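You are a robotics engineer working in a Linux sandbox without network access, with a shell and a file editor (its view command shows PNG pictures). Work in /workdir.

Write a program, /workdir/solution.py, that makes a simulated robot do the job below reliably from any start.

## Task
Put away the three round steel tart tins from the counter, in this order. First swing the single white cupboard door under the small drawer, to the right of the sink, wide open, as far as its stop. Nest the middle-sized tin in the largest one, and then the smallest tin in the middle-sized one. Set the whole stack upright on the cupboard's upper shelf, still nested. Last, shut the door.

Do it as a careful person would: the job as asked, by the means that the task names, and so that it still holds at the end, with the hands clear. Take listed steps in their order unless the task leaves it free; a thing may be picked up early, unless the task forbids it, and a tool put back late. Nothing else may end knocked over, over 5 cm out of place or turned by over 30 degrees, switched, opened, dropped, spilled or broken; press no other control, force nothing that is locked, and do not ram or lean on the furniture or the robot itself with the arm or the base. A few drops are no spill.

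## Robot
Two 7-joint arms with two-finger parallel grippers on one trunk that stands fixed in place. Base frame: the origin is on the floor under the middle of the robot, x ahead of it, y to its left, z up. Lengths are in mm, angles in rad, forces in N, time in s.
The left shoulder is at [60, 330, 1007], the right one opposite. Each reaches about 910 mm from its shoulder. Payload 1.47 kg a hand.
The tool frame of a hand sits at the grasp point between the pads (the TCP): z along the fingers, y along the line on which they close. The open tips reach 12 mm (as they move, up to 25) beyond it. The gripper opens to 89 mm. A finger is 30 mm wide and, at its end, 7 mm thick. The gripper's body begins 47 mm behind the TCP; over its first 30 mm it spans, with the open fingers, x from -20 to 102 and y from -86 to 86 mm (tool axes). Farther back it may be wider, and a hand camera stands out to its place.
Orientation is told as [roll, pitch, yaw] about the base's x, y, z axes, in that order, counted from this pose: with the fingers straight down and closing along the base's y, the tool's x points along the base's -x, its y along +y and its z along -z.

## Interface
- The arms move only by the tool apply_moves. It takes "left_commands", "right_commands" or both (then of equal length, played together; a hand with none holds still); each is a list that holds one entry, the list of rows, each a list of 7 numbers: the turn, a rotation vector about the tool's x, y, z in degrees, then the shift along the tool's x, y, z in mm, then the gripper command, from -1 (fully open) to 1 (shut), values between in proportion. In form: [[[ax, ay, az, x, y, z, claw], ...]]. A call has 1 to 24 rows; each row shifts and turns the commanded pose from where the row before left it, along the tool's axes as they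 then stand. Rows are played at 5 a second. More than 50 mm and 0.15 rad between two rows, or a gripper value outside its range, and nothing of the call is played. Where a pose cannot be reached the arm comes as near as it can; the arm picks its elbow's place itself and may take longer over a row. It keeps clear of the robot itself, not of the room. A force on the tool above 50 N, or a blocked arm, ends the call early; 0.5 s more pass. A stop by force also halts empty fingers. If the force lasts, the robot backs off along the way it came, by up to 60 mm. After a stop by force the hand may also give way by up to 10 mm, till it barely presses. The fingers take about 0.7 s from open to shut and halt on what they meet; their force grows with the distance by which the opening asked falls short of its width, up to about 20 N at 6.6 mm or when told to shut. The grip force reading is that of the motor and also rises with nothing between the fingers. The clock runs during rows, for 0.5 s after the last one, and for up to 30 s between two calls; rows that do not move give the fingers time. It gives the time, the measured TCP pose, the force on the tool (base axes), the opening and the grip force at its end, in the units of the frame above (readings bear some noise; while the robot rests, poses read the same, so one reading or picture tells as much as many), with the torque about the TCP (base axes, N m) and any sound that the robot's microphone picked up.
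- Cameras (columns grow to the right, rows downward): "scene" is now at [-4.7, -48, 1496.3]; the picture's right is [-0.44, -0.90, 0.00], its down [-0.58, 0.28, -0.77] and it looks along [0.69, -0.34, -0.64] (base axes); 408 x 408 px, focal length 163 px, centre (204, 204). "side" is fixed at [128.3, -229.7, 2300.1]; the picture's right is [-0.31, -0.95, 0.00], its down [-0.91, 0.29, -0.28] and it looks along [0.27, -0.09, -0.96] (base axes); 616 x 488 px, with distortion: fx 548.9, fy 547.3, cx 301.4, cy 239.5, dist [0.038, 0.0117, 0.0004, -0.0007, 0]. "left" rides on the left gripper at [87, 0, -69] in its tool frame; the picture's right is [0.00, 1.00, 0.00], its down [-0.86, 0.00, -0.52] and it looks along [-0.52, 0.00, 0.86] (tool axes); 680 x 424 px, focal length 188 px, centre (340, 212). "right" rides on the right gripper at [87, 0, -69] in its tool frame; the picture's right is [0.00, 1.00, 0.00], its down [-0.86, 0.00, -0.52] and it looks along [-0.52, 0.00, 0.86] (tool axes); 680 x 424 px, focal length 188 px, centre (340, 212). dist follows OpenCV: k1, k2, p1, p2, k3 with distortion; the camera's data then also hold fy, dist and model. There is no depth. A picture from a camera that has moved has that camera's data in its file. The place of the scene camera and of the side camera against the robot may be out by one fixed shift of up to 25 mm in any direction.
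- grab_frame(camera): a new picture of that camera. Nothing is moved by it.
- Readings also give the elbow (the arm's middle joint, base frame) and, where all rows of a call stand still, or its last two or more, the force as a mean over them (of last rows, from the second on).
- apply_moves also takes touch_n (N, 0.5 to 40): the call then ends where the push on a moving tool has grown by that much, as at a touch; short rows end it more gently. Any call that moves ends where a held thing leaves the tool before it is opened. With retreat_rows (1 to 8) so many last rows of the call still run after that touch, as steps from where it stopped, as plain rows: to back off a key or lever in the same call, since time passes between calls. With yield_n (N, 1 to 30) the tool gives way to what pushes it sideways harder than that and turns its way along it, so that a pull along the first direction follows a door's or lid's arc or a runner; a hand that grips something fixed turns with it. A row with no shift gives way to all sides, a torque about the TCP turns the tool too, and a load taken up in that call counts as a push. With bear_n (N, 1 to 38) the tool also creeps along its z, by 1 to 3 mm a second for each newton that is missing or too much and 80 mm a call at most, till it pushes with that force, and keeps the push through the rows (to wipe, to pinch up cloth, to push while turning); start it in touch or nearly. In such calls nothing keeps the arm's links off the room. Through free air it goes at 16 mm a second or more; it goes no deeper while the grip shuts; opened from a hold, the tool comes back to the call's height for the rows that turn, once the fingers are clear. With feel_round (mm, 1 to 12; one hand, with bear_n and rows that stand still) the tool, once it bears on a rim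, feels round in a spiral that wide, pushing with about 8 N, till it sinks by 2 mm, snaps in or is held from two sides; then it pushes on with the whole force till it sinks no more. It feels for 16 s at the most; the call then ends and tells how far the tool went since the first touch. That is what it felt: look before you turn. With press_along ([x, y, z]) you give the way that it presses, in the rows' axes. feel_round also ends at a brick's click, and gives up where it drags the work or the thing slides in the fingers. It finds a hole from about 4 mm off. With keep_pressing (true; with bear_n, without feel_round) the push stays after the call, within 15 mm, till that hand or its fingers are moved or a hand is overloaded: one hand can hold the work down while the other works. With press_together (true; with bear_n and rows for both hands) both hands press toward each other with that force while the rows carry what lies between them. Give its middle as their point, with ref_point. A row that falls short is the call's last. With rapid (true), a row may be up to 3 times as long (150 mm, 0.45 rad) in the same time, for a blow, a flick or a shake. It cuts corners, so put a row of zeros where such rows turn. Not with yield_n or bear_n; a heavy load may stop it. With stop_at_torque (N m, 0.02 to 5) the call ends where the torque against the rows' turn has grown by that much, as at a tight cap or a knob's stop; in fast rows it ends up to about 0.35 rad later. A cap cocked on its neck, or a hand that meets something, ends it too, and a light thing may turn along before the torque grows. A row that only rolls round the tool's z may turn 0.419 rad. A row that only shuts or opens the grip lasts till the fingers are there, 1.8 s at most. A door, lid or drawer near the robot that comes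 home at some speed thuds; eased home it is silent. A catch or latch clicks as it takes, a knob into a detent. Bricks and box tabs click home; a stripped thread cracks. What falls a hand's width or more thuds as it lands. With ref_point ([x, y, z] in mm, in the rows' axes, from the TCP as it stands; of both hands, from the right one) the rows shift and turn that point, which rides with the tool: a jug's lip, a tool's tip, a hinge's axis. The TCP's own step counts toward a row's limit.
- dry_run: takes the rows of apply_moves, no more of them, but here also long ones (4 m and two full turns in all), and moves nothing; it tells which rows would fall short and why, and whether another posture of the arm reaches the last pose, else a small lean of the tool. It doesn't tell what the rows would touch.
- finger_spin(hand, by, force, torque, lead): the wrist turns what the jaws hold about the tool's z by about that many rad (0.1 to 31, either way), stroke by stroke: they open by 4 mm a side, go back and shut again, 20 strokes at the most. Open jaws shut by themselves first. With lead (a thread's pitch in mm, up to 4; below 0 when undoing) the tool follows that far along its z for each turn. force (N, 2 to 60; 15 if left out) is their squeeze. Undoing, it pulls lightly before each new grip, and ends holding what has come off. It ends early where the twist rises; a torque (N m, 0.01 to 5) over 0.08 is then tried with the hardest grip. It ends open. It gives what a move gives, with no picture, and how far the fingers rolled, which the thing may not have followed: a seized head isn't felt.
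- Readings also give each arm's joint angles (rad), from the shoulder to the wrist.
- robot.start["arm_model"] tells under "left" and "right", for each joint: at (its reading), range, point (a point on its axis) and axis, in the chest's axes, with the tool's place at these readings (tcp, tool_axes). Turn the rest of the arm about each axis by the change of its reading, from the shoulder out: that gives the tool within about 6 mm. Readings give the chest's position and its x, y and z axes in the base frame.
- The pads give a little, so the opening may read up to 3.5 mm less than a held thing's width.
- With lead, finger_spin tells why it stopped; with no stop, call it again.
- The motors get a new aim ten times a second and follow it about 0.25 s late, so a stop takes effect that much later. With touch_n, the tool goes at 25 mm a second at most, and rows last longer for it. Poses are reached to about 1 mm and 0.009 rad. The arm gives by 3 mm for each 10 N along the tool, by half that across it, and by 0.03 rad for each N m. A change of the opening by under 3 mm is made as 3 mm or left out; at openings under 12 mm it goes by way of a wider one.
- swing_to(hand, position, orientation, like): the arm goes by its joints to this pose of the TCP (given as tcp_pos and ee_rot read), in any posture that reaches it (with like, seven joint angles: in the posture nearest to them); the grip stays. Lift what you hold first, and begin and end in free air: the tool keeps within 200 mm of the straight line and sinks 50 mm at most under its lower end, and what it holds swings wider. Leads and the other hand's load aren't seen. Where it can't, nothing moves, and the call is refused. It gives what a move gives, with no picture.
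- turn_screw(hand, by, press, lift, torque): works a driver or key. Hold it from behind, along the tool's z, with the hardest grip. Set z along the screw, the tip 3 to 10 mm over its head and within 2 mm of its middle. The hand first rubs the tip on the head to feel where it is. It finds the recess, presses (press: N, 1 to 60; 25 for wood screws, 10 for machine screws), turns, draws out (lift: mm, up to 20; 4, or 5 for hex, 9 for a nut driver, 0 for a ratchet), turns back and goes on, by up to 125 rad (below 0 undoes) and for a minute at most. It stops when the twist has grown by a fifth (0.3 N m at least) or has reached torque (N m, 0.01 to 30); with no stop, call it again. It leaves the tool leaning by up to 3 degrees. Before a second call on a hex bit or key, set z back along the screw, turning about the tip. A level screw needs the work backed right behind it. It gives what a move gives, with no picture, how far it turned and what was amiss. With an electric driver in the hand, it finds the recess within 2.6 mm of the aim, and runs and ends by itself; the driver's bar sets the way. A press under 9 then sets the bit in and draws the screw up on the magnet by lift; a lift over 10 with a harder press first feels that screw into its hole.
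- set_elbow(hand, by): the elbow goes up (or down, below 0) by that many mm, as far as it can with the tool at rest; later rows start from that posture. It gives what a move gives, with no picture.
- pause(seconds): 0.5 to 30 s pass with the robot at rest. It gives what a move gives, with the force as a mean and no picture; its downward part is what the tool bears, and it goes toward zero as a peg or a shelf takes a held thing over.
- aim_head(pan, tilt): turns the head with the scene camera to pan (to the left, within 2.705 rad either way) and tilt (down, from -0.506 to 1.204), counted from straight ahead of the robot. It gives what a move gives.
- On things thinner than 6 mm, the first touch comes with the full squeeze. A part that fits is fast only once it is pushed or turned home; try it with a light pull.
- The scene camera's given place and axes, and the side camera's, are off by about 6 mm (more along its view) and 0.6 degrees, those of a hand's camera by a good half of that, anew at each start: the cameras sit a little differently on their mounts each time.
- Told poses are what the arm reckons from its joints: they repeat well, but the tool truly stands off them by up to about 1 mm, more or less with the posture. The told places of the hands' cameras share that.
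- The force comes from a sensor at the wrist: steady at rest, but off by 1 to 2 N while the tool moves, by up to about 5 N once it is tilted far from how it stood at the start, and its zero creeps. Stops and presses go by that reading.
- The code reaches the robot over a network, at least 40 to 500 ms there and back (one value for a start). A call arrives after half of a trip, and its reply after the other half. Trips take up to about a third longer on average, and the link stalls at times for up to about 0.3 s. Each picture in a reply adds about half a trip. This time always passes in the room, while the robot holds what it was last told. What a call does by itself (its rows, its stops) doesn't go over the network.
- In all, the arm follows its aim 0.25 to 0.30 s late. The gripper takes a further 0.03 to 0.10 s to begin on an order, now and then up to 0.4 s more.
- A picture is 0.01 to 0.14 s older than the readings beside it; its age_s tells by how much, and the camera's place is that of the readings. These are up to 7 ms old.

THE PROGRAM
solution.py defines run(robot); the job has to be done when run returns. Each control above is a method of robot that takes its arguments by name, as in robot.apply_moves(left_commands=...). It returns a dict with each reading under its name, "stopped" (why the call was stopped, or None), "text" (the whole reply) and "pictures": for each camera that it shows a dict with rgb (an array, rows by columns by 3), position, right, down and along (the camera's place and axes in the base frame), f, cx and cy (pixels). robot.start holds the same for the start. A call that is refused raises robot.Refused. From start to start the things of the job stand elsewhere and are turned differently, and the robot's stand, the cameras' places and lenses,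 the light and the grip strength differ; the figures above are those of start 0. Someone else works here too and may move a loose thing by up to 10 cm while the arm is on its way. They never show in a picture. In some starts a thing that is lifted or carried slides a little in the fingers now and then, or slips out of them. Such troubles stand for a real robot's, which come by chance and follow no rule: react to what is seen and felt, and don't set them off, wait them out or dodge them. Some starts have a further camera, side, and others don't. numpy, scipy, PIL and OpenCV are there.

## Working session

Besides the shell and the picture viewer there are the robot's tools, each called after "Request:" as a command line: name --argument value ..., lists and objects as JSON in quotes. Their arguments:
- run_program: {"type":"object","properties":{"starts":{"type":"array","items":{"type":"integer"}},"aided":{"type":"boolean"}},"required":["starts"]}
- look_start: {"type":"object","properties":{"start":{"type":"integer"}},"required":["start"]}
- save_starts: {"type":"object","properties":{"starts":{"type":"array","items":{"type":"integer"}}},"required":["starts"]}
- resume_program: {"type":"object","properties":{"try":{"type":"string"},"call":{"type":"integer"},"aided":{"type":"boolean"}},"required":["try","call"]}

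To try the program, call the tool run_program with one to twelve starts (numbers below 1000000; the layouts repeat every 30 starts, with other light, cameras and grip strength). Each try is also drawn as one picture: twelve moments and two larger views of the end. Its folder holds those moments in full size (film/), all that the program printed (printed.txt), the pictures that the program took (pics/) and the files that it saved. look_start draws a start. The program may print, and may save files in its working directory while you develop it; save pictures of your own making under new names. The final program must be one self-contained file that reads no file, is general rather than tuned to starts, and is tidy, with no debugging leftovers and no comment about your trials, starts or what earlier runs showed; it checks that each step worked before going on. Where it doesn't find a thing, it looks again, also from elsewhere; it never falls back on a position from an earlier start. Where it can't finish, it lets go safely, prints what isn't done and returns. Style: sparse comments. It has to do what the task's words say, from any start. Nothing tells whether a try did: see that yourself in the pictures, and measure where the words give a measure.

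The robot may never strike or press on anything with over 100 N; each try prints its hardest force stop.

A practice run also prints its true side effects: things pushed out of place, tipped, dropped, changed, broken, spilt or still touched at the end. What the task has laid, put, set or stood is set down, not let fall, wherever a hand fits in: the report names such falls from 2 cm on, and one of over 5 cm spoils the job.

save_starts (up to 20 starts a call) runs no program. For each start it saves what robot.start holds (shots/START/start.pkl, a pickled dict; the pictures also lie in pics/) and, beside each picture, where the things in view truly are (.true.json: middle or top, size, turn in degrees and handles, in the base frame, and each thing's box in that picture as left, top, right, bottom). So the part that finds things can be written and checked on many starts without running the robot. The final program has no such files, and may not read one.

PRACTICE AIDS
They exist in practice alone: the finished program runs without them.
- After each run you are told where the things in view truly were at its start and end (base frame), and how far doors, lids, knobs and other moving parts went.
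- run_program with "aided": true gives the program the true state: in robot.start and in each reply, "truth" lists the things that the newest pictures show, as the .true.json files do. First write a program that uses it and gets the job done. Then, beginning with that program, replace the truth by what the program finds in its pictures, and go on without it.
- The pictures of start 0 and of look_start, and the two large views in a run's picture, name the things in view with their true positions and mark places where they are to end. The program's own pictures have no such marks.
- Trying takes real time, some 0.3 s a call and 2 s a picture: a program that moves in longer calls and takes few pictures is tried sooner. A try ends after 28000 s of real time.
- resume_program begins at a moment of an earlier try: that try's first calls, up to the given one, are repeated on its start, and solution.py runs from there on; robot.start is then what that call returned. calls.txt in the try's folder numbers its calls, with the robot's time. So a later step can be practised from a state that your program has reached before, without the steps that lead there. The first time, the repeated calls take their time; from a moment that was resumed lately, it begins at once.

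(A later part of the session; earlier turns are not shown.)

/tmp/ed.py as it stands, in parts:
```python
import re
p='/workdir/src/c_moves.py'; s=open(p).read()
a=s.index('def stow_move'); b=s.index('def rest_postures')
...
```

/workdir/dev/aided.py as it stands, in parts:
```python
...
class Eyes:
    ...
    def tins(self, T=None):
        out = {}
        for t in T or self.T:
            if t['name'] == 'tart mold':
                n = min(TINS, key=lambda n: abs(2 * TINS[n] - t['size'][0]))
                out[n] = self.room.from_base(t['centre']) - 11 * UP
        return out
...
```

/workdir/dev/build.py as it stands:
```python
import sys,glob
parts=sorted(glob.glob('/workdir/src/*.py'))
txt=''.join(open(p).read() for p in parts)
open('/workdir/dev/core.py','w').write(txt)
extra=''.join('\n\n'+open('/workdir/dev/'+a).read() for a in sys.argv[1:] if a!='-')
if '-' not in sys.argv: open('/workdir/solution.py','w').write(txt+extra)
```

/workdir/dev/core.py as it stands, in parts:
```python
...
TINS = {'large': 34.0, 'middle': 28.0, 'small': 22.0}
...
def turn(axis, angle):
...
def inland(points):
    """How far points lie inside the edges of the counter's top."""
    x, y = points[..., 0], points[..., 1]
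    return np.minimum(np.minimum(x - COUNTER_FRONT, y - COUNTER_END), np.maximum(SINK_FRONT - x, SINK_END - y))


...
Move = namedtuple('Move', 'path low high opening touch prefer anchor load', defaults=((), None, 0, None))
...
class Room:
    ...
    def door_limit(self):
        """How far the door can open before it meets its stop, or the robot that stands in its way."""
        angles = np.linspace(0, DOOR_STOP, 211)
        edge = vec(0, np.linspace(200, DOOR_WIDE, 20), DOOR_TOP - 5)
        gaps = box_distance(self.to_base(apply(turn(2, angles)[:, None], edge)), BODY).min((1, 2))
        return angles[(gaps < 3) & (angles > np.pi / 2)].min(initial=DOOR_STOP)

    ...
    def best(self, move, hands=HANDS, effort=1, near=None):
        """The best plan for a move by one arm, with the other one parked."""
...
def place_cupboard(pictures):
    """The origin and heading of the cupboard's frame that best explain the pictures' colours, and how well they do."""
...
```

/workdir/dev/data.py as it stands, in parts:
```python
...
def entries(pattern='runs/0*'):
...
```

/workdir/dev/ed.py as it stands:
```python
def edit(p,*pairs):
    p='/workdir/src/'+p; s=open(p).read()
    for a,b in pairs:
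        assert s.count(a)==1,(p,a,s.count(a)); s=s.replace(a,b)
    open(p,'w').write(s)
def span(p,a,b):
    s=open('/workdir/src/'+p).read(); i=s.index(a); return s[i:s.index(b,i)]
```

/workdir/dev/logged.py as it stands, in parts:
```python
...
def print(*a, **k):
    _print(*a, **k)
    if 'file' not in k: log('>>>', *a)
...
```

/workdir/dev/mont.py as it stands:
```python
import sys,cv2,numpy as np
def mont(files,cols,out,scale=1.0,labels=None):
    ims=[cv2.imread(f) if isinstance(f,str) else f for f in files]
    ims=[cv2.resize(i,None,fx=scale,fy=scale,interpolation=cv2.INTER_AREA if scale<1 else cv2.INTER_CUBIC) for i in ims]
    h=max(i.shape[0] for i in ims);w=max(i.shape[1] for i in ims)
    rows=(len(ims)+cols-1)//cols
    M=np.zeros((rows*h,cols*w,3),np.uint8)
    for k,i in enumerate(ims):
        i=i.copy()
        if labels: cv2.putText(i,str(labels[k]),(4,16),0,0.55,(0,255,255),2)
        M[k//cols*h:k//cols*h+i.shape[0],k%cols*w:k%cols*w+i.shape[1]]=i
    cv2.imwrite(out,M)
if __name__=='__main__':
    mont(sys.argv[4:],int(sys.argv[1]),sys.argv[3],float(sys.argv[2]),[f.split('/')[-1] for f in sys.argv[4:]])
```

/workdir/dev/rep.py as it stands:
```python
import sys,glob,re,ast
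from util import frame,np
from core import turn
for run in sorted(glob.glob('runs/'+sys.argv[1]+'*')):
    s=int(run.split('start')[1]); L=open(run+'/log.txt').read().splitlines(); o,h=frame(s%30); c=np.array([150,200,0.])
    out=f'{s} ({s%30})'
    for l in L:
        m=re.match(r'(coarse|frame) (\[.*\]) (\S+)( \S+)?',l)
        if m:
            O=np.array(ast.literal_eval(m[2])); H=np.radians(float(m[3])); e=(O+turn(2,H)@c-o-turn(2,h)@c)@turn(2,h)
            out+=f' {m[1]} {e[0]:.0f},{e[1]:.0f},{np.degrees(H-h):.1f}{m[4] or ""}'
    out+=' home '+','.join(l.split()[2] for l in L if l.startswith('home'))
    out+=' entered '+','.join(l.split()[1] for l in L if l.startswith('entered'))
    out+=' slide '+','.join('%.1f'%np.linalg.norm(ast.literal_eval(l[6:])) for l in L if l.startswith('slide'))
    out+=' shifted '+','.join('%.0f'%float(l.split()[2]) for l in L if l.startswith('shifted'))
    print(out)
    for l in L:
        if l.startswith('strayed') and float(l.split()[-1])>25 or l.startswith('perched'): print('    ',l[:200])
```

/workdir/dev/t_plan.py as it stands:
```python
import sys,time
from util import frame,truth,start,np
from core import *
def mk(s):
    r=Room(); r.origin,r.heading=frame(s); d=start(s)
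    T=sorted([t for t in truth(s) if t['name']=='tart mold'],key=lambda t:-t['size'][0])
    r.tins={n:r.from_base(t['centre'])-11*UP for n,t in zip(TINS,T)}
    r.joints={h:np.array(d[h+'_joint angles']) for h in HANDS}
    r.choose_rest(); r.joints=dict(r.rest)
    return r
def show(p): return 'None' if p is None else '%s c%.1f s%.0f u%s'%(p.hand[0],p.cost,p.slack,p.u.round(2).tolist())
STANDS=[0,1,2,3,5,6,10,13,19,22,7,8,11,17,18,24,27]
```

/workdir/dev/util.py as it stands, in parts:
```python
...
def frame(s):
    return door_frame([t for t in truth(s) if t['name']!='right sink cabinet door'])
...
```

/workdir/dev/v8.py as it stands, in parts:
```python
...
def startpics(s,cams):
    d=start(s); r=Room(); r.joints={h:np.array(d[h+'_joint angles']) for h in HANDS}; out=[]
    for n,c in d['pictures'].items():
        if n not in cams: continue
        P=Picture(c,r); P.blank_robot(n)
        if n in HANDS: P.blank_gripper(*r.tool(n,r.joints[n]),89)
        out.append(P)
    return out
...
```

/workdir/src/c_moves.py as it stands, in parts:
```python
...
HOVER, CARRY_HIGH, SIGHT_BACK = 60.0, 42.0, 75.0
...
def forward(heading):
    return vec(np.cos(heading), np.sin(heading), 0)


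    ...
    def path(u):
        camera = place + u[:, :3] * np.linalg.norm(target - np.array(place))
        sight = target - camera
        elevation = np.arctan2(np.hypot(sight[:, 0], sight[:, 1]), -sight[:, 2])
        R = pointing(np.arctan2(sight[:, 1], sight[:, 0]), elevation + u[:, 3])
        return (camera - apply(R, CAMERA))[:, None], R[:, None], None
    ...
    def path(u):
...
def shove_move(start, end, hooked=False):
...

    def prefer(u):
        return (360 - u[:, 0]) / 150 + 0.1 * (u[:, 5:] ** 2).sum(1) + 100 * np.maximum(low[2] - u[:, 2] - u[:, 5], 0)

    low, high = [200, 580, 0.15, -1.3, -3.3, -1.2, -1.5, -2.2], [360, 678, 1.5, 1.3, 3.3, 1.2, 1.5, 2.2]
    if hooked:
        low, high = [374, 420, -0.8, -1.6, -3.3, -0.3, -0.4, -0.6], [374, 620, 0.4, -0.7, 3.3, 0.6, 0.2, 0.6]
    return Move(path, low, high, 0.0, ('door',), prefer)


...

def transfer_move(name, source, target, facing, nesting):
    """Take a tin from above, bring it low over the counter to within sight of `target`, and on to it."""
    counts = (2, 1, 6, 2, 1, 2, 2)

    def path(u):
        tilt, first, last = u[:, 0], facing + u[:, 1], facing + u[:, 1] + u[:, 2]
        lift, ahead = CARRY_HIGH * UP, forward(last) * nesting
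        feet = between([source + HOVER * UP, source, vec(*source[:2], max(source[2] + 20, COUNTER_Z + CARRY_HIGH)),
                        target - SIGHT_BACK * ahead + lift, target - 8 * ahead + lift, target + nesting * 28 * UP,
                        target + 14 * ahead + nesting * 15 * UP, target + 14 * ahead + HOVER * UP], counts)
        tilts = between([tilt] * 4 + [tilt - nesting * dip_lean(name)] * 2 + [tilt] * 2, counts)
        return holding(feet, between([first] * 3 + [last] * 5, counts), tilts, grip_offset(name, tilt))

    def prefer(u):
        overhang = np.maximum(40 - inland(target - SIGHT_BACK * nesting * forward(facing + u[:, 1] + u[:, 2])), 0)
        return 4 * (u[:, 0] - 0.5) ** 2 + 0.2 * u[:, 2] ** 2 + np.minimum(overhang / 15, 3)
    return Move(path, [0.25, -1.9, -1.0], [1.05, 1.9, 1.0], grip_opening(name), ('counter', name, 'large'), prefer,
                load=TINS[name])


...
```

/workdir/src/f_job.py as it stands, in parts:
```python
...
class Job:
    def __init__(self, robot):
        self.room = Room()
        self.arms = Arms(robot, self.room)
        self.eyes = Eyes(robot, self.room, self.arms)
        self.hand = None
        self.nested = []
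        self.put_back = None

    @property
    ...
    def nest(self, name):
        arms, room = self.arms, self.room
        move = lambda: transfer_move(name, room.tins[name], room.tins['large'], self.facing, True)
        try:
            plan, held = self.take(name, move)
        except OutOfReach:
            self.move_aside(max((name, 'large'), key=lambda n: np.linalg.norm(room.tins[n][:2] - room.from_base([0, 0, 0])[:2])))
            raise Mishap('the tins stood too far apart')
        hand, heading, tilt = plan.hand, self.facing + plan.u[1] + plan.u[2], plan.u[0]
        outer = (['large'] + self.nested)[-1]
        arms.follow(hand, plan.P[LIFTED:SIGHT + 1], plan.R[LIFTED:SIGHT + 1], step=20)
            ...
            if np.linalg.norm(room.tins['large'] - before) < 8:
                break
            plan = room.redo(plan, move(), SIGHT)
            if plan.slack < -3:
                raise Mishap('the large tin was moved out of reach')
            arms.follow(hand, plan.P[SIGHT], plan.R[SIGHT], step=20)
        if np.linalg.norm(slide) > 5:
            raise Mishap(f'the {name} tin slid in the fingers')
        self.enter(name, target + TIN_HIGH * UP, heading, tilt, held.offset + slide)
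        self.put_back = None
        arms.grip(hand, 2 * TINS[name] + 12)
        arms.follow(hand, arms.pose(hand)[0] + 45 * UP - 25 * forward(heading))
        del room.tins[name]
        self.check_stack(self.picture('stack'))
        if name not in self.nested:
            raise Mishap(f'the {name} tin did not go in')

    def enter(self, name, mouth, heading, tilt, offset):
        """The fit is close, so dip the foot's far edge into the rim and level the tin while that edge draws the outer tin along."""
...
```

Request:
run_program --starts '[194,195,200,201,203,205,206,209,210,214]'

```text
start 194: the program ran to its end; ended at 248 s after 137 calls; force stops 0; side effects: none; picture: runs/025_start194/film.png
truly, at the start (base frame, mm): pan cabinet door middle [558.0, -414.0, 413.0], turned to 0.0 degrees (shut 0.0, open 105.0); tart mold middle [571.0, -534.0, 926.0], turned 28.0 degrees; tart mold middle [688.0, -580.0, 926.0], turned -64.0 degrees; tart mold middle [720.0, -246.0, 926.0], turned -158.0 degrees
truly, at the end (base frame, mm): pan cabinet door middle [558.0, -414.0, 413.0], turned to 0.0 degrees (shut 0.0, open 105.0); tart mold middle [665.0, -432.0, 435.0], turned 62.0 degrees; tart mold middle [665.0, -431.0, 431.0], turned -30.0 degrees; tart mold middle [665.0, -431.0, 439.0], turned -139.0 degrees; dishwasher quick wash button middle [534.0, 628.0, 785.0], slid to -0.0 (shut 0.0, open 3.0)
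truly, parts that move: pan cabinet door turns from 0 (shut) to 105 (open) degrees: 0 at the start, 0 to 105 on the way, 0 at the end; dishwasher start button slides from 0 (shut) to 3 (open) mm: -0 at the start, -0 to -0 on the way, -0 at the end; dishwasher quick wash button slides from 0 (shut) to 3 (open) mm: -0 at the start, -0 to -0 on the way, -0 at the end; cutlery drawer slides from 0 (shut) to 359 (open) mm: 0 at the start, 0 to 0 on the way, 0 at the end; right sink cabinet door turns from 0 (shut) to 105 (open) degrees: 0 at the start, 0 to 0 on the way, 0 at the end; hand soap pump slides from 0 (shut) to 14 (open) mm: -0 at the start, -0 to -0 on the way, -0 at the end; cold tap turns from 0 (shut) to 80 (open) degrees: 0 at the start, 0 to 0 on the way, 0 at the end
The tins stand nested on the upper shelf and the door is shut.

start 195: the program ran to its end; ended at 302 s after 149 calls; force stops 0; side effects: cookie cutter was dropped, not set down; picture: runs/025_start195/film.png
truly, at the start (base frame, mm): pan cabinet door middle [617.0, 102.0, 413.0], turned to 0.0 degrees (shut 0.0, open 105.0); tart mold middle [750.0, 120.0, 926.0], turned -146.0 degrees; tart mold middle [482.0, 244.0, 926.0], turned 53.0 degrees; tart mold middle [595.0, 334.0, 926.0], turned -177.0 degrees
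truly, at the end (base frame, mm): pan cabinet door middle [644.0, -205.0, 413.0], turned to 105.0 degrees (shut 0.0, open 105.0); tart mold middle [469.0, 65.0, 15.0], turned -176.0 degrees; tart mold middle [468.0, 66.0, 11.0], turned 75.0 degrees; tart mold middle [468.0, 64.0, 19.0], turned 179.0 degrees; dish brush middle [800.0, 402.0, 930.0], turned 120.0 degrees; cutlery drawer middle [741.0, 229.0, 778.0], slid to 0.0 (shut 0.0, open 359.0); wine glass middle [898.0, 488.0, 1015.0], turned -45.0 degrees; wine glass middle [993.0, 407.0, 1015.0], turned -45.0 degrees
truly, parts that move: pan cabinet door turns from 0 (shut) to 105 (open) degrees: 0 at the start, 0 to 105 on the way, 105 at the end; faucet spout turns from -70 (shut) to 70 (open) degrees: 0 at the start, 0 to 0 on the way, 0 at the end; cutlery drawer slides from 0 (shut) to 359 (open) mm: 0 at the start, 0 to 0 on the way, 0 at the end; right sink cabinet door turns from 0 (shut) to 105 (open) degrees: 0 at the start, 0 to 0 on the way, 0 at the end; cold tap turns from 0 (shut) to 80 (open) degrees: 0 at the start, 0 to 0 on the way, 0 at the end
Trying again: the middle tin caught on the rim.
Trying again: the left arm stopped short: stopped (left hand): the held thing left the tool; the commanded pose is now the measured one.
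Stopped: not all three tins were found. Not done: nest the middle tin, nest the small tin, set the stack on the shelf, shut the door, clear the hands.

start 200: the program ran to its end; ended at 233 s after 129 calls; force stops 0; side effects: none; picture: runs/025_start200/film.png
truly, at the start (base frame, mm): pan cabinet door middle [558.0, -414.0, 413.0], turned to 0.0 degrees (shut 0.0, open 105.0); tart mold middle [673.0, -575.0, 926.0], turned -100.0 degrees; tart mold middle [722.0, -341.0, 926.0], turned -49.0 degrees; tart mold middle [593.0, -441.0, 926.0], turned 41.0 degrees
truly, at the end (base frame, mm): pan cabinet door middle [558.0, -414.0, 413.0], turned to 0.0 degrees (shut 0.0, open 105.0); tart mold middle [669.0, -447.0, 435.0], turned -94.0 degrees; tart mold middle [668.0, -448.0, 431.0], turned -39.0 degrees; tart mold middle [670.0, -447.0, 439.0], turned 59.0 degrees; dishwasher quick wash button middle [534.0, 628.0, 785.0], slid to -0.0 (shut 0.0, open 3.0)
truly, parts that move: pan cabinet door turns from 0 (shut) to 105 (open) degrees: 0 at the start, 0 to 105 on the way, 0 at the end; dishwasher start button slides from 0 (shut) to 3 (open) mm: -0 at the start, -0 to -0 on the way, -0 at the end; dishwasher quick wash button slides from 0 (shut) to 3 (open) mm: -0 at the start, -0 to -0 on the way, -0 at the end; cutlery drawer slides from 0 (shut) to 359 (open) mm: 0 at the start, 0 to 0 on the way, 0 at the end; right sink cabinet door turns from 0 (shut) to 105 (open) degrees: 0 at the start, 0 to 0 on the way, 0 at the end
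The tins stand nested on the upper shelf and the door is shut.

start 201: the program ran to its end; ended at 248 s after 129 calls; force stops 0; side effects: none; picture: runs/025_start201/film.png
truly, at the start (base frame, mm): pan cabinet door middle [617.0, 244.0, 413.0], turned to 0.0 degrees (shut 0.0, open 105.0); tart mold middle [622.0, 267.0, 926.0], turned 36.0 degrees; tart mold middle [612.0, 436.0, 926.0], turned -155.0 degrees; tart mold middle [700.0, 396.0, 926.0], turned -14.0 degrees
truly, at the end (base frame, mm): pan cabinet door middle [617.0, 244.0, 413.0], turned to 0.0 degrees (shut 0.0, open 105.0); tart mold middle [666.0, 347.0, 435.0], turned 52.0 degrees; tart mold middle [665.0, 347.0, 431.0], turned -139.0 degrees; tart mold middle [666.0, 348.0, 439.0], turned -5.0 degrees; pan cabinet upper shelf top [822.0, 454.0, 420.0], turned -45.0 degrees; dishwasher start button middle [-77.0, 903.0, 785.0], slid to -0.0 (shut 0.0, open 3.0)
truly, parts that move: pan cabinet door turns from 0 (shut) to 105 (open) degrees: 0 at the start, 0 to 105 on the way, 0 at the end; dishwasher start button slides from 0 (shut) to 3 (open) mm: -0 at the start, -0 to -0 on the way, -0 at the end; cutlery drawer slides from 0 (shut) to 359 (open) mm: 0 at the start, 0 to 0 on the way, 0 at the end; right sink cabinet door turns from 0 (shut) to 105 (open) degrees: 0 at the start, 0 to 0 on the way, 0 at the end; faucet spout turns from -70 (shut) to 70 (open) degrees: 0 at the start, 0 to 0 on the way, 0 at the end; cold tap turns from 0 (shut) to 80 (open) degrees: 0 at the start, 0 to 0 on the way, 0 at the end; hand soap pump slides from 0 (shut) to 14 (open) mm: -0 at the start, -0 to -0 on the way, -0 at the end
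The tins stand nested on the upper shelf and the door is shut.

start 203: the program ran to its end; ended at 277 s after 130 calls; force stops 0; side effects: none; picture: runs/025_start203/film.png
truly, at the start (base frame, mm): pan cabinet door middle [617.0, 103.0, 413.0], turned to 0.0 degrees (shut 0.0, open 105.0); tart mold middle [741.0, 170.0, 926.0], turned 46.0 degrees; tart mold middle [681.0, 314.0, 926.0], turned -51.0 degrees; tart mold middle [599.0, 371.0, 926.0], turned -87.0 degrees
truly, at the end (base frame, mm): pan cabinet door middle [617.0, 103.0, 413.0], turned to 0.0 degrees (shut 0.0, open 105.0); tart mold middle [637.0, 226.0, 435.0], turned 15.0 degrees; tart mold middle [637.0, 225.0, 431.0], turned -84.0 degrees; tart mold middle [638.0, 227.0, 439.0], turned -117.0 degrees; pan cabinet upper shelf top [822.0, 313.0, 420.0], turned -45.0 degrees
truly, parts that move: pan cabinet door turns from 0 (shut) to 105 (open) degrees: 0 at the start, 0 to 105 on the way, 0 at the end; faucet spout turns from -70 (shut) to 70 (open) degrees: 0 at the start, 0 to 0 on the way, 0 at the end; cold tap turns from 0 (shut) to 80 (open) degrees: 0 at the start, 0 to 0 on the way, 0 at the end; hand soap pump slides from 0 (shut) to 14 (open) mm: -0 at the start, -0 to -0 on the way, -0 at the end; cutlery drawer slides from 0 (shut) to 359 (open) mm: 0 at the start, 0 to 0 on the way, 0 at the end; right sink cabinet door turns from 0 (shut) to 105 (open) degrees: 0 at the start, 0 to 0 on the way, 0 at the end
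The tins stand nested on the upper shelf and the door is shut.

start 205: the program ran to its end; ended at 284 s after 133 calls; force stops 0; side effects: none; picture: runs/025_start205/film.png
truly, at the start (base frame, mm): pan cabinet door middle [608.0, -64.0, 413.0], turned to 0.0 degrees (shut 0.0, open 105.0); tart mold middle [646.0, -268.0, 926.0], turned -76.0 degrees; tart mold middle [627.0, -37.0, 926.0], turned -176.0 degrees; tart mold middle [844.0, 162.0, 926.0], turned -87.0 degrees
truly, at the end (base frame, mm): pan cabinet door middle [608.0, -64.0, 413.0], turned to 0.0 degrees (shut 0.0, open 105.0); tart mold middle [704.0, -121.0, 435.0], turned -101.0 degrees; tart mold middle [704.0, -122.0, 431.0], turned 156.0 degrees; tart mold middle [704.0, -120.0, 439.0], turned -159.0 degrees
truly, parts that move: pan cabinet door turns from 0 (shut) to 105 (open) degrees: 0 at the start, 0 to 105 on the way, 0 at the end; cutlery drawer slides from 0 (shut) to 359 (open) mm: 0 at the start, 0 to 0 on the way, 0 at the end; dishwasher start button slides from 0 (shut) to 3 (open) mm: -0 at the start, -0 to -0 on the way, -0 at the end; right sink cabinet door turns from 0 (shut) to 105 (open) degrees: 0 at the start, 0 to 0 on the way, 0 at the end; faucet spout turns from -70 (shut) to 70 (open) degrees: 0 at the start, 0 to 0 on the way, 0 at the end
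The tins stand nested on the upper shelf and the door is shut.

start 206: the program ran to its end; ended at 247 s after 127 calls; force stops 0; side effects: none; picture: runs/025_start206/film.png
truly, at the start (base frame, mm): pan cabinet door middle [609.0, 386.0, 413.0], turned to 0.0 degrees (shut 0.0, open 105.0); tart mold middle [806.0, 449.0, 926.0], turned 125.0 degrees; tart mold middle [598.0, 245.0, 926.0], turned 162.0 degrees; tart mold middle [786.0, 576.0, 926.0], turned -55.0 degrees
truly, at the end (base frame, mm): pan cabinet door middle [609.0, 386.0, 413.0], turned to -0.0 degrees (shut 0.0, open 105.0); tart mold middle [716.0, 346.0, 435.0], turned 72.0 degrees; tart mold middle [715.0, 347.0, 431.0], turned 173.0 degrees; tart mold middle [716.0, 344.0, 439.0], turned -97.0 degrees
truly, parts that move: pan cabinet door turns from 0 (shut) to 105 (open) degrees: 0 at the start, 0 to 105 on the way, -0 at the end; cutlery drawer slides from 0 (shut) to 359 (open) mm: 0 at the start, 0 to 0 on the way, 0 at the end; right sink cabinet door turns from 0 (shut) to 105 (open) degrees: 0 at the start, 0 to 0 on the way, 0 at the end; faucet spout turns from -70 (shut) to 70 (open) degrees: 0 at the start, 0 to 0 on the way, 0 at the end; cold tap turns from 0 (shut) to 80 (open) degrees: 0 at the start, 0 to 0 on the way, 0 at the end
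The tins stand nested on the upper shelf and the door is shut.

start 209: the program ran to its end; ended at 530 s after 283 calls; force stops 0; side effects: none; picture: runs/025_start209/film.png
truly, at the start (base frame, mm): pan cabinet door middle [608.0, -64.0, 413.0], turned to 0.0 degrees (shut 0.0, open 105.0); tart mold middle [806.0, -161.0, 926.0], turned -62.0 degrees; tart mold middle [635.0, 154.0, 926.0], turned -9.0 degrees; tart mold middle [850.0, 53.0, 926.0], turned 56.0 degrees
truly, at the end (base frame, mm): pan cabinet door middle [608.0, -64.0, 413.0], turned to 0.0 degrees (shut 0.0, open 105.0); tart mold middle [702.0, -126.0, 435.0], turned -91.0 degrees; tart mold middle [701.0, -125.0, 431.0], turned -79.0 degrees; tart mold middle [704.0, -126.0, 439.0], turned 79.0 degrees
truly, parts that move: pan cabinet door turns from 0 (shut) to 105 (open) degrees: 0 at the start, 0 to 105 on the way, 0 at the end; cutlery drawer slides from 0 (shut) to 359 (open) mm: 0 at the start, 0 to 0 on the way, 0 at the end; dishwasher start button slides from 0 (shut) to 3 (open) mm: -0 at the start, -0 to -0 on the way, -0 at the end; right sink cabinet door turns from 0 (shut) to 105 (open) degrees: 0 at the start, 0 to 0 on the way, 0 at the end; left sink cabinet door turns from 0 (shut) to 105 (open) degrees: 0 at the start, 0 to 0 on the way, 0 at the end; hand soap pump slides from 0 (shut) to 14 (open) mm: -0 at the start, -0 to -0 on the way, -0 at the end; cold tap turns from 0 (shut) to 80 (open) degrees: 0 at the start, 0 to 0 on the way, 0 at the end; faucet spout turns from -70 (shut) to 70 (open) degrees: 0 at the start, 0 to 0 on the way, 0 at the end
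Trying again: the middle tin caught on the rim.
Trying again: the middle tin caught on the rim.
Trying again: the right arm stopped short: stopped in row 21 (right hand): the held thing left the tool; the commanded pose is now the measured one.
Trying again: the middle tin caught on the rim.
Trying again: the middle tin caught on the rim.
Trying again: the right arm stopped short: stopped in row 15 (right hand): the held thing left the tool; the commanded pose is now the measured one.
Trying again: the right arm stopped short: stopped in row 3 (right hand): the held thing left the tool; the commanded pose is now the measured one.
The tins stand nested on the upper shelf and the door is shut.

start 210: the program ran to its end; ended at 296 s after 138 calls; force stops 0; side effects: none; picture: runs/025_start210/film.png
truly, at the start (base frame, mm): pan cabinet door middle [558.0, -414.0, 413.0], turned to 0.0 degrees (shut 0.0, open 105.0); tart mold middle [802.0, -577.0, 926.0], turned -162.0 degrees; tart mold middle [721.0, -256.0, 926.0], turned 44.0 degrees; tart mold middle [599.0, -354.0, 926.0], turned -112.0 degrees
truly, at the end (base frame, mm): pan cabinet door middle [558.0, -414.0, 413.0], turned to 0.0 degrees (shut 0.0, open 105.0); tart mold middle [668.0, -374.0, 435.0], turned 171.0 degrees; tart mold middle [668.0, -374.0, 431.0], turned 37.0 degrees; tart mold middle [669.0, -376.0, 439.0], turned -109.0 degrees; dishwasher quick wash button middle [534.0, 628.0, 785.0], slid to -0.0 (shut 0.0, open 3.0)
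truly, parts that move: pan cabinet door turns from 0 (shut) to 105 (open) degrees: 0 at the start, 0 to 105 on the way, 0 at the end; dishwasher start button slides from 0 (shut) to 3 (open) mm: -0 at the start, -0 to -0 on the way, -0 at the end; dishwasher quick wash button slides from 0 (shut) to 3 (open) mm: -0 at the start, -0 to -0 on the way, -0 at the end; cutlery drawer slides from 0 (shut) to 359 (open) mm: 0 at the start, 0 to 0 on the way, 0 at the end; right sink cabinet door turns from 0 (shut) to 105 (open) degrees: 0 at the start, 0 to 0 on the way, 0 at the end; hand soap pump slides from 0 (shut) to 14 (open) mm: -0 at the start, -0 to -0 on the way, -0 at the end; cold tap turns from 0 (shut) to 80 (open) degrees: 0 at the start, 0 to 0 on the way, 0 at the end
The tins stand nested on the upper shelf and the door is shut.

start 214: the program ran to its end; ended at 270 s after 141 calls; force stops 0; side effects: none; picture: runs/025_start214/film.png
truly, at the start (base frame, mm): pan cabinet door middle [558.0, -414.0, 413.0], turned to 0.0 degrees (shut 0.0, open 105.0); tart mold middle [617.0, -578.0, 926.0], turned -150.0 degrees; tart mold middle [719.0, -377.0, 926.0], turned -70.0 degrees; tart mold middle [586.0, -444.0, 926.0], turned -79.0 degrees
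truly, at the end (base frame, mm): pan cabinet door middle [558.0, -414.0, 413.0], turned to 0.0 degrees (shut 0.0, open 105.0); tart mold middle [666.0, -413.0, 435.0], turned -139.0 degrees; tart mold middle [665.0, -412.0, 431.0], turned -59.0 degrees; tart mold middle [666.0, -413.0, 439.0], turned -58.0 degrees; dishwasher quick wash button middle [534.0, 628.0, 785.0], slid to -0.0 (shut 0.0, open 3.0)
truly, parts that move: pan cabinet door turns from 0 (shut) to 105 (open) degrees: 0 at the start, 0 to 105 on the way, 0 at the end; dishwasher start button slides from 0 (shut) to 3 (open) mm: -0 at the start, -0 to -0 on the way, -0 at the end; dishwasher quick wash button slides from 0 (shut) to 3 (open) mm: -0 at the start, -0 to -0 on the way, -0 at the end; cutlery drawer slides from 0 (shut) to 359 (open) mm: 0 at the start, 0 to 0 on the way, 0 at the end; right sink cabinet door turns from 0 (shut) to 105 (open) degrees: 0 at the start, 0 to 0 on the way, 0 at the end
The tins stand nested on the upper shelf and the door is shut.
```

```bash
cd /workdir && export OMP_NUM_THREADS=1 && ./py dev/rep.py 025 | cut -c1-220; grep -v "pic .* look\|plan look\|pic .* view" runs/025_start195/log.txt | cut -c1-150 | sed -n 14,62p; grep -n "" runs/025_start195/calls.txt | sed -n 118,136p | cut -d: -f2 | tr '\n' ';'
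```

```text
194 (14) coarse 8,4,0.0 0.81 frame 1,-1,-0.3 home 105.12,105.14,0.32,0.33 entered -0.3,-0.6 slide 0.3,1.0,0.3,0.3 shifted 
195 (15) coarse -10,-2,-1.6 1.21 frame -2,2,0.2 home 105.12,105.12 entered 4.9,-0.1,0.3 slide 3.8,0.8,0.5,0.5 shifted 
     strayed left [-0.07, 0.01, 0.28, 1.89, 0.06, 1.58, -0.72] [-0.44, 0.02, 0.66, 1.89, 0.06, 1.58, -0.72] 31.69
     perched {}
200 (20) coarse 10,7,0.9 0.76 frame -1,2,0.1 home 105.18,105.24,-0.02,-0.02 entered -0.3,-0.5 slide 0.3,0.7,0.2,0.9 shifted 
201 (21) coarse 1,-1,-0.7 1.0 frame 1,2,-0.0 home 105.22,105.23,0.31,0.37 entered 0.0,-0.4 slide 0.1,0.3,3.5,0.5 shifted 
203 (23) coarse -11,3,-1.9 1.12 frame -0,2,-0.0 home 105.13,105.11,-0.25,-0.06 entered -0.1,-0.1 slide 0.5,0.5,0.4,1.4 shifted 
205 (25) coarse 7,-4,-0.6 0.74 frame 1,1,-0.4 home 105.75,105.74,0.48,0.49 entered 0.0,-0.1 slide 0.2,0.8,0.7,1.4 shifted 
206 (26) coarse 6,16,0.3 0.62 frame 1,-2,-0.0 home 104.61,104.6,0.35,0.36 entered -0.5,-0.2 slide 0.6,1.1,2.8,1.5 shifted 
209 (29) coarse 39,12,1.7 0.74 frame -0,2,0.5 home 104.65,104.66,-0.1,-0.06 entered 4.5,5.4,7.8,8.1,-0.2,-1.5 slide 0.9,0.8,1.1,0.4,3.0,2.2,1.0,0.6 shifted 
210 (0) coarse 8,4,0.0 0.8 frame 0,1,-0.5 home 106.04,106.04,0.32,0.34 entered 0.6,0.5 slide 3.4,1.8,0.4,0.8 shifted 59
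214 (4) coarse 10,-1,0.9 0.77 frame 0,0,-0.1 home 104.94,104.97,0.14,0.18 entered -0.2,-0.4 slide 0.6,0.6,0.2,1.2 shifted 57
  pic 1 door right t 83.8
plan take the middle tin left cost 0.5 slack 30 [0.56, -1.33, -0.74]
width 52.0 [0.56, -0.57, 1.4]
  pic 5 gripped left t 115.5
  pic 6 sight left t 121.1
slide [0.17, 0.21, -3.84]
score 1.23
target [14.6, 388.3, 915.0]
  pic 7 entry left t 124.5
entered 4.9 51.6
>>> Trying again: the middle tin caught on the rim.
survey {'large': [4.1, 381.5, 915.0], 'middle': [114.7, 110.6, 915.0], 'small': [156.4, 365.6, 915.0]} []
plan take the middle tin left cost 0.2 slack 30 [0.55, -1.32, -0.68]
width 51.6 [0.21, -0.5, 0.0]
  pic 12 gripped left t 174.1
  pic 13 sight left t 179.7
slide [0.13, 0.2, -0.77]
score 1.35
target [3.1, 385.3, 915.0]
  pic 14 entry left t 183.1
entered -0.1 51.6
  pic 15 stack left t 191.6
stack {'large': [-9.2, 381.5, 915.0], 'middle': [-9.8, 381.3, 919.0]}
plan take the small tin left cost 0.1 slack 34 [0.48, -1.76, -0.24]
width 42.4 [-0.14, -0.42, 0.0]
  pic 19 gripped left t 211.2
  pic 20 sight left t 214.5
slide [0.35, -0.27, 0.17]
score 1.44
target [-8.8, 381.3, 919.0]
  pic 21 entry left t 218.1
entered 0.3 42.4
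  pic 22 stack left t 226.5
stack {'large': [-19.3, 378.1, 915.0], 'middle': [-19.9, 377.3, 919.0], 'small': [-20.8, 376.8, 923.0]}
plan reach the shelf left cost 1.0 slack 21 [1.0, -0.0, 107.2, 244.2, 68.5, -28.8, 14.8]
plan take the large tin left cost 1.1 slack 24 [1.41]
strayed left [-0.32, -0.02, 0.42, 1.93, 0.26, 1.51, -1.45] [-0.51, -0.02, 0.6, 1.93, 0.27, 1.52, -1.45] 15.8
strayed left [-0.07, 0.01, 0.28, 1.89, 0.06, 1.58, -0.72] [-0.44, 0.02, 0.66, 1.89, 0.06, 1.58, -0.72] 31.69
width 64.0 [-0.56, 1.27, 3.5]
  pic 26 gripped left t 252.7
  pic 27 lifted left t 255.2
slide [0.21, -0.15, 0.43]
score 1.62
>>> Trying again: the left arm stopped short: stopped (left hand): the held thing left the tool; the commanded pose is now the measured one.
survey {} []
survey {} []
survey {} []
survey {} []
perched {}
118 249.5 s apply_moves;119 249.8 s grab_frame;120 252.7 s apply_moves;121 253.0 s grab_frame;122 255.2 s apply_moves;123 255.5 s grab_frame;124 258.1 s swing_to;125 259.9 s swing_to;126 261.4 s apply_moves;127 262.9 s apply_moves;128 264.8 s swing_to;129 266.3 s swing_to;130 267.8 s apply_moves;131 268.2 s grab_frame;132 272.0 s swing_to;133 274.1 s swing_to;134 275.9 s swing_to;135 277.6 s swing_to;136 279.4 s swing_to;
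```

```bash
cd /workdir && grep -v "pic \|plan look\|^survey\|^score" runs/025_start209/log.txt | cut -c1-130 | sed -n 12,70p
```

```text
pull None [3.7, 3.0, -4.1] 31.7
plan push the door left cost 0.7 slack 23 [318.4, 678.0, 0.2, 0.0, -0.5, 0.2, 0.2, -0.6]
shoved [-0.9, 0.21, -0.1] posture error [-0.06, -0.04, 0.05, 0.09, 0.03, -0.02, -0.12]
home True 104.65 [-0.9, 0.61, 0.2]
home True 104.66 [-0.7, 0.31, 0.0]
plan take the middle tin right cost 0.8 slack 25 [0.84, 1.17, 0.31]
width 55.7 [0.0, 0.2, -0.2]
slide [-0.06, 0.93, -0.11]
target [35.2, 411.5, 915.0]
entered 4.5 55.7
>>> Trying again: the middle tin caught on the rim.
stack {'large': [35.8, 412.3, 915.0]}
plan take the middle tin right cost 0.9 slack 26 [0.86, 1.15, 0.3]
width 55.2 [0.3, 0.3, -0.1]
slide [-0.42, 0.67, -0.09]
target [35.0, 413.8, 915.0]
entered 5.4 54.7
>>> Trying again: the middle tin caught on the rim.
>>> Trying again: the right arm stopped short: stopped in row 21 (right hand): the held thing left the tool; the commanded pose is
stack {'large': [30.2, 413.1, 915.0]}
plan take the middle tin right cost 0.8 slack 24 [0.83, 1.07, 0.44]
width 55.2 [0.4, 0.1, -0.4]
slide [-0.99, 0.57, 0.04]
target [29.0, 414.3, 915.0]
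entered 7.8 55.2
>>> Trying again: the middle tin caught on the rim.
stack {'large': [27.0, 413.6, 915.0]}
plan take the middle tin right cost 0.8 slack 24 [0.82, 1.23, 0.25]
width 56.0 [0.7, 0.19, -0.2]
slide [-0.03, 0.41, -0.16]
target [26.2, 414.6, 915.0]
entered 8.1 56.0
>>> Trying again: the middle tin caught on the rim.
>>> Trying again: the right arm stopped short: stopped in row 15 (right hand): the held thing left the tool; the commanded pose is
stack {'large': [22.8, 414.9, 915.0]}
plan take the middle tin left cost 0.4 slack 30 [0.51, -1.08, -0.1]
width 52.0 [-0.6, 0.4, 0.3]
slide [-0.0, 0.32, -2.95]
target [23.5, 415.3, 915.0]
entered -0.2 51.5
stack {'large': [28.9, 402.3, 915.0], 'middle': [28.6, 402.1, 919.0]}
plan take the small tin left cost 1.0 slack 23 [0.85, 0.17, 1.0]
width 44.0 [1.51, 1.29, -1.7]
slide [0.59, 0.71, -1.99]
target [27.0, 400.4, 919.0]
entered -1.5 43.5
stack {'large': [30.6, 410.4, 915.0], 'middle': [30.4, 411.1, 919.0], 'small': [30.5, 411.9, 923.0]}
plan reach the shelf right cost 0.8 slack 25 [0.7, 0.2, 101.2, 135.1, 42.3, 19.3, 14.3]
plan take the large tin right cost 0.8 slack 31 [0.99]
width 68.0 [0.91, 0.69, -0.6]
>>> Trying again: the right arm stopped short: stopped in row 3 (right hand): the held thing left the tool; the commanded pose is 
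stack {'large': [29.1, 411.3, 915.0], 'middle': [29.4, 412.1, 919.0], 'small': [28.8, 412.4, 923.0]}
plan reach the shelf right cost 0.6 slack 26 [0.7, 0.1, 100.7, 131.2, 52.5, 34.7, 0.0]
plan take the large tin right cost 0.7 slack 32 [0.85]
width 67.5 [0.81, 0.79, -0.4]
slide [0.19, 0.93, 0.36]
slide [0.17, -0.51, 0.27]
set None True [0.54, 0.2, 0.1] [0.7, 0.29, 0.2] posture error [-0.01, 0.01, 0.0, -0.01, -0.01, -0.0, 0.01]
shelf {'large': [100.2, 131.9, 420.0], 'middle': [100.7, 131.9, 424.0], 'small': [101.1, 131.7, 428.0]}
```

```bash
cd /workdir && export OMP_NUM_THREADS=1 && ./py - <<'E'
import sys; sys.path.insert(0,'dev')
from ed import *
edit('c_moves.py',(span('c_moves.py','''    def prefer(u):
        overhang''','    return Move(path, [0.25'),'''    def prefer(u):
        heading = facing + u[:, 1] + u[:, 2]
        ahead = nesting * forward(heading)
        overhang = np.clip(30 - inland(target - SIGHT_BACK * ahead), 0, 45)
        drawn_out = np.maximum(min(inland(target), 60) - inland(target + 30 * ahead), 0)
        tried = sum(np.exp(-4 * (heading - failed) ** 2) for failed in failed_headings)
        return 4 * (u[:, 0] - 0.5) ** 2 + 0.2 * u[:, 2] ** 2 + overhang / 30 + drawn_out / 4 + tried
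'''),("def transfer_move(name, source, target, facing, nesting):","def transfer_move(name, source, target, facing, nesting, failed_headings=()):"))
edit('f_job.py',("        self.nested = []\n        self.put_back","        self.nested = []\n        self.entries = {name: [] for name in TINS}\n        self.put_back"),
("room.tins['large'], self.facing, True)","room.tins['large'], self.facing, True, self.entries[name])"),
("        self.enter(name, target","        self.entries[name].append(heading)\n        self.enter(name, target"))
E
./py dev/build.py -; cat > dev/w13.py <<'E'
from t_plan import *
for s in map(int,sys.argv[1:]):
    r=mk(s); r.door=r.door_limit(); out=f'{s:2d} L {r.tins["large"][:2].round()}'
    for n in ('middle','small'):
        p=r.best(transfer_move(n,r.tins[n],r.tins['large'],-r.heading,True))
        if p is None: out+=' NONE'; continue
        h=-r.heading+p.u[1]+p.u[2]; t=r.tins['large']; a=forward(h)
        out+=f' | {p.hand[0]} c{p.cost:.1f}/{p.slack:.0f} tilt {p.u[0]:.2f} head {np.degrees(h):4.0f} sight {inland(t-75*a):.0f} inland {inland(t):.0f}>{inland(t+12*a):.0f}'
        r.tins['large']=t+12*a; del r.tins[n]
    print(out,flush=True)
E
./py dev/w13.py 2 6 10 14 15 16 17 19 24 25 26 27 28 29 3
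```

```text
 2 L [ 21. 211.] | l c0.1/30 tilt 0.51 head  -64 sight 30 inland 63>68 | l c0.2/35 tilt 0.52 head  -59 sight 30 inland 68>74
 6 L [161.  39.] | r c0.6/28 tilt 0.72 head  -34 sight 119 inland 77>70 | r c1.3/13 tilt 0.90 head   26 sight 38 inland 70>76
10 L [ 47. 365.] | l c0.3/31 tilt 0.59 head  -52 sight 31 inland 83>92 | l c0.3/33 tilt 0.53 head   34 sight 34 inland 92>86
14 L [138.  28.] | r c0.1/30 tilt 0.55 head   29 sight 30 inland 66>72 | r c0.3/29 tilt 0.66 head   34 sight 30 inland 72>78
15 L [ 13. 390.] | l c0.2/30 tilt 0.56 head  -80 sight 32 inland 55>58 | l c0.1/35 tilt 0.51 head  -73 sight 36 inland 58>61
16 L [ 21. 389.] | l c0.4/31 tilt 0.63 head  -67 sight 34 inland 59>68 | l c0.3/34 tilt 0.51 head  -61 sight 31 inland 68>73
17 L [47. 64.] | r c0.2/30 tilt 0.52 head   74 sight 30 inland 89>93 | r c0.4/31 tilt 0.61 head   99 sight 40 inland 93>91
19 L [ 9. 32.] | r c1.0/30 tilt 0.58 head   55 sight 8 inland 51>58 | r c0.8/28 tilt 0.59 head   57 sight 17 inland 58>64
24 L [37. 65.] | r c0.2/30 tilt 0.52 head   63 sight 36 inland 79>84 | r c0.2/34 tilt 0.52 head  130 sight 56 inland 84>76
25 L [ 27. 221.] | r c0.2/30 tilt 0.50 head   76 sight 50 inland 69>72 | l c0.5/30 tilt 0.67 head  -84 sight 64 inland 72>73
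26 L [-2. 53.] | l c0.4/30 tilt 0.57 head  -82 sight 30 inland 40>42 | l c0.5/32 tilt 0.62 head  -81 sight 30 inland 42>43
27 L [ 29. 401.] | r c1.2/30 tilt 0.49 head  -12 sight -2 inland 47>49 | r c0.8/32 tilt 0.47 head  -22 sight 13 inland 49>54
28 L [202. 152.] | l c2.8/2 tilt 1.05 head  -29 sight 179 inland 190>184 NONE
29 L [ 35. 412.] | r c1.7/26 tilt 0.85 head   -4 sight 2 inland 36>37 | l c1.1/16 tilt 0.76 head  -56 sight 27 inland 37>47
 3 L [113. 374.] | l c0.6/25 tilt 0.73 head  -36 sight 30 inland 74>81 | l c0.9/23 tilt 0.82 head   44 sight 111 inland 81>73
```

```bash
cd /workdir && cat dev/v8.py; sed -n 1,40p dev/util.py | grep -n "def frame" -A12; df -h /workdir | tail -1; du -sh runs shots
```

```text
from util import *
from core import *
import time,os
def startpics(s,cams):
    d=start(s); r=Room(); r.joints={h:np.array(d[h+'_joint angles']) for h in HANDS}; out=[]
    for n,c in d['pictures'].items():
        if n not in cams: continue
        P=Picture(c,r); P.blank_robot(n)
        if n in HANDS: P.blank_gripper(*r.tool(n,r.joints[n]),89)
        out.append(P)
    return out
if __name__=='__main__':
  for s in sorted(map(int,os.listdir('shots'))):
    o,h=frame(s%30); line=f'{s:3d}'
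    for cams in (('scene','left','right'),('scene','left','right','side'),('scene',)):
        t=time.time(); O,H,q=place_cupboard(startpics(s,cams))
        c=np.array([0,200,0.]); err=(O+turn(2,H)@c-o-turn(2,h)@c)@turn(2,h)
        line+=f' | {err[0]:5.0f} {err[1]:5.0f} {np.degrees(H-h):6.1f} q{q:.2f}'
    print(line,'%.1fs'%(time.time()-t))
29:def frame(s):
30-    return door_frame([t for t in truth(s) if t['name']!='right sink cabinet door'])
31-def start(s): return pickle.load(open(f'/workdir/shots/{s}/start.pkl','rb'))
32-def bgr(i): return np.ascontiguousarray(i[:,:,::-1])
/dev/vda        252G  4.7G   77G   6% /
3.0G	runs
173M	shots
```

Request:
save_starts --starts '[302,306,313,316,317,318,319,322,324,326,327,328,332,333,347,348,354,356,357,358]'

```text
shots/302: start.pkl, pics/000_scene.true.json, pics/000_right.true.json, pics/000_left.true.json, pics/000_side.true.json
shots/306: start.pkl, pics/000_scene.true.json, pics/000_right.true.json, pics/000_left.true.json, pics/000_side.true.json
shots/313: start.pkl, pics/000_scene.true.json, pics/000_right.true.json, pics/000_left.true.json, pics/000_side.true.json
shots/316: start.pkl, pics/000_scene.true.json, pics/000_right.true.json, pics/000_left.true.json, pics/000_side.true.json
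shots/317: start.pkl, pics/000_scene.true.json, pics/000_right.true.json, pics/000_left.true.json, pics/000_side.true.json
shots/318: start.pkl, pics/000_scene.true.json, pics/000_right.true.json, pics/000_left.true.json, pics/000_side.true.json
shots/319: start.pkl, pics/000_scene.true.json, pics/000_right.true.json, pics/000_left.true.json, pics/000_side.true.json
shots/322: start.pkl, pics/000_scene.true.json, pics/000_right.true.json, pics/000_left.true.json, pics/000_side.true.json
shots/324: start.pkl, pics/000_scene.true.json, pics/000_right.true.json, pics/000_left.true.json, pics/000_side.true.json
shots/326: start.pkl, pics/000_scene.true.json, pics/000_right.true.json, pics/000_left.true.json, pics/000_side.true.json
shots/327: start.pkl, pics/000_scene.true.json, pics/000_right.true.json, pics/000_left.true.json, pics/000_side.true.json
shots/328: start.pkl, pics/000_scene.true.json, pics/000_right.true.json, pics/000_left.true.json, pics/000_side.true.json
shots/332: start.pkl, pics/000_scene.true.json, pics/000_right.true.json, pics/000_left.true.json, pics/000_side.true.json
shots/333: start.pkl, pics/000_scene.true.json, pics/000_right.true.json, pics/000_left.true.json, pics/000_side.true.json
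shots/347: start.pkl, pics/000_scene.true.json, pics/000_right.true.json, pics/000_left.true.json, pics/000_side.true.json
shots/348: start.pkl, pics/000_scene.true.json, pics/000_right.true.json, pics/000_left.true.json, pics/000_side.true.json
shots/354: start.pkl, pics/000_scene.true.json, pics/000_right.true.json, pics/000_left.true.json, pics/000_side.true.json
shots/356: start.pkl, pics/000_scene.true.json, pics/000_right.true.json, pics/000_left.true.json, pics/000_side.true.json
shots/357: start.pkl, pics/000_scene.true.json, pics/000_right.true.json, pics/000_left.true.json, pics/000_side.true.json
shots/358: start.pkl, pics/000_scene.true.json, pics/000_right.true.json, pics/000_left.true.json, pics/000_side.true.json
```

```bash
cd /workdir && export OMP_NUM_THREADS=1 && grep -c drawn_out src/c_moves.py && cat > dev/w14.py <<'E'
from v8 import *
import sys
for s in map(int,sys.argv[1:]):
    o,h=frame(s%30); O,H,q=place_cupboard(startpics(s,('scene','left','right')))
    c=np.array([150,200,0.]); err=(O+turn(2,H)@c-o-turn(2,h)@c)@turn(2,h)
    print(f'{s} ({s%30}) {err[0]:.0f},{err[1]:.0f},{np.degrees(H-h):.1f} q{q:.2f}',end=' | ',flush=True)
E
./py dev/w14.py 302 306 313 316 317 318 319 322 324 326 327 328 332 333 347 348 354 356 357 358
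```

```text
2
302 (2) 11,15,0.9 q0.69 | 306 (6) -17,1,-0.9 q0.76 | 313 (13) 1,0,-0.6 q0.75 | 316 (16) 24,-0,0.6 q0.73 | 317 (17) 30,13,1.9 q0.56 | 318 (18) 13,15,-0.7 q0.63 | 319 (19) 9,8,-0.3 q0.74 | 322 (22) 8,-9,0.0 q0.78 | 324 (24) 8,4,0.7 q0.65 | 326 (26) 15,14,0.6 q0.63 | 327 (27) 9,-6,-1.1 q0.81 | 328 (28) 17,4,-0.3 q0.73 | 332 (2) 2,1,-0.9 q0.72 | 333 (3) 36,-1,1.4 q0.68 | 347 (17) 6,13,0.4 q0.61 | 348 (18) 6,12,-1.0 q0.69 | 354 (24) 5,13,-0.7 q0.64 | 356 (26) 35,8,1.4 q0.62 | 357 (27) 5,-17,-1.7 q0.81 | 358 (28) -3,0,-0.6 q0.72 | 
```

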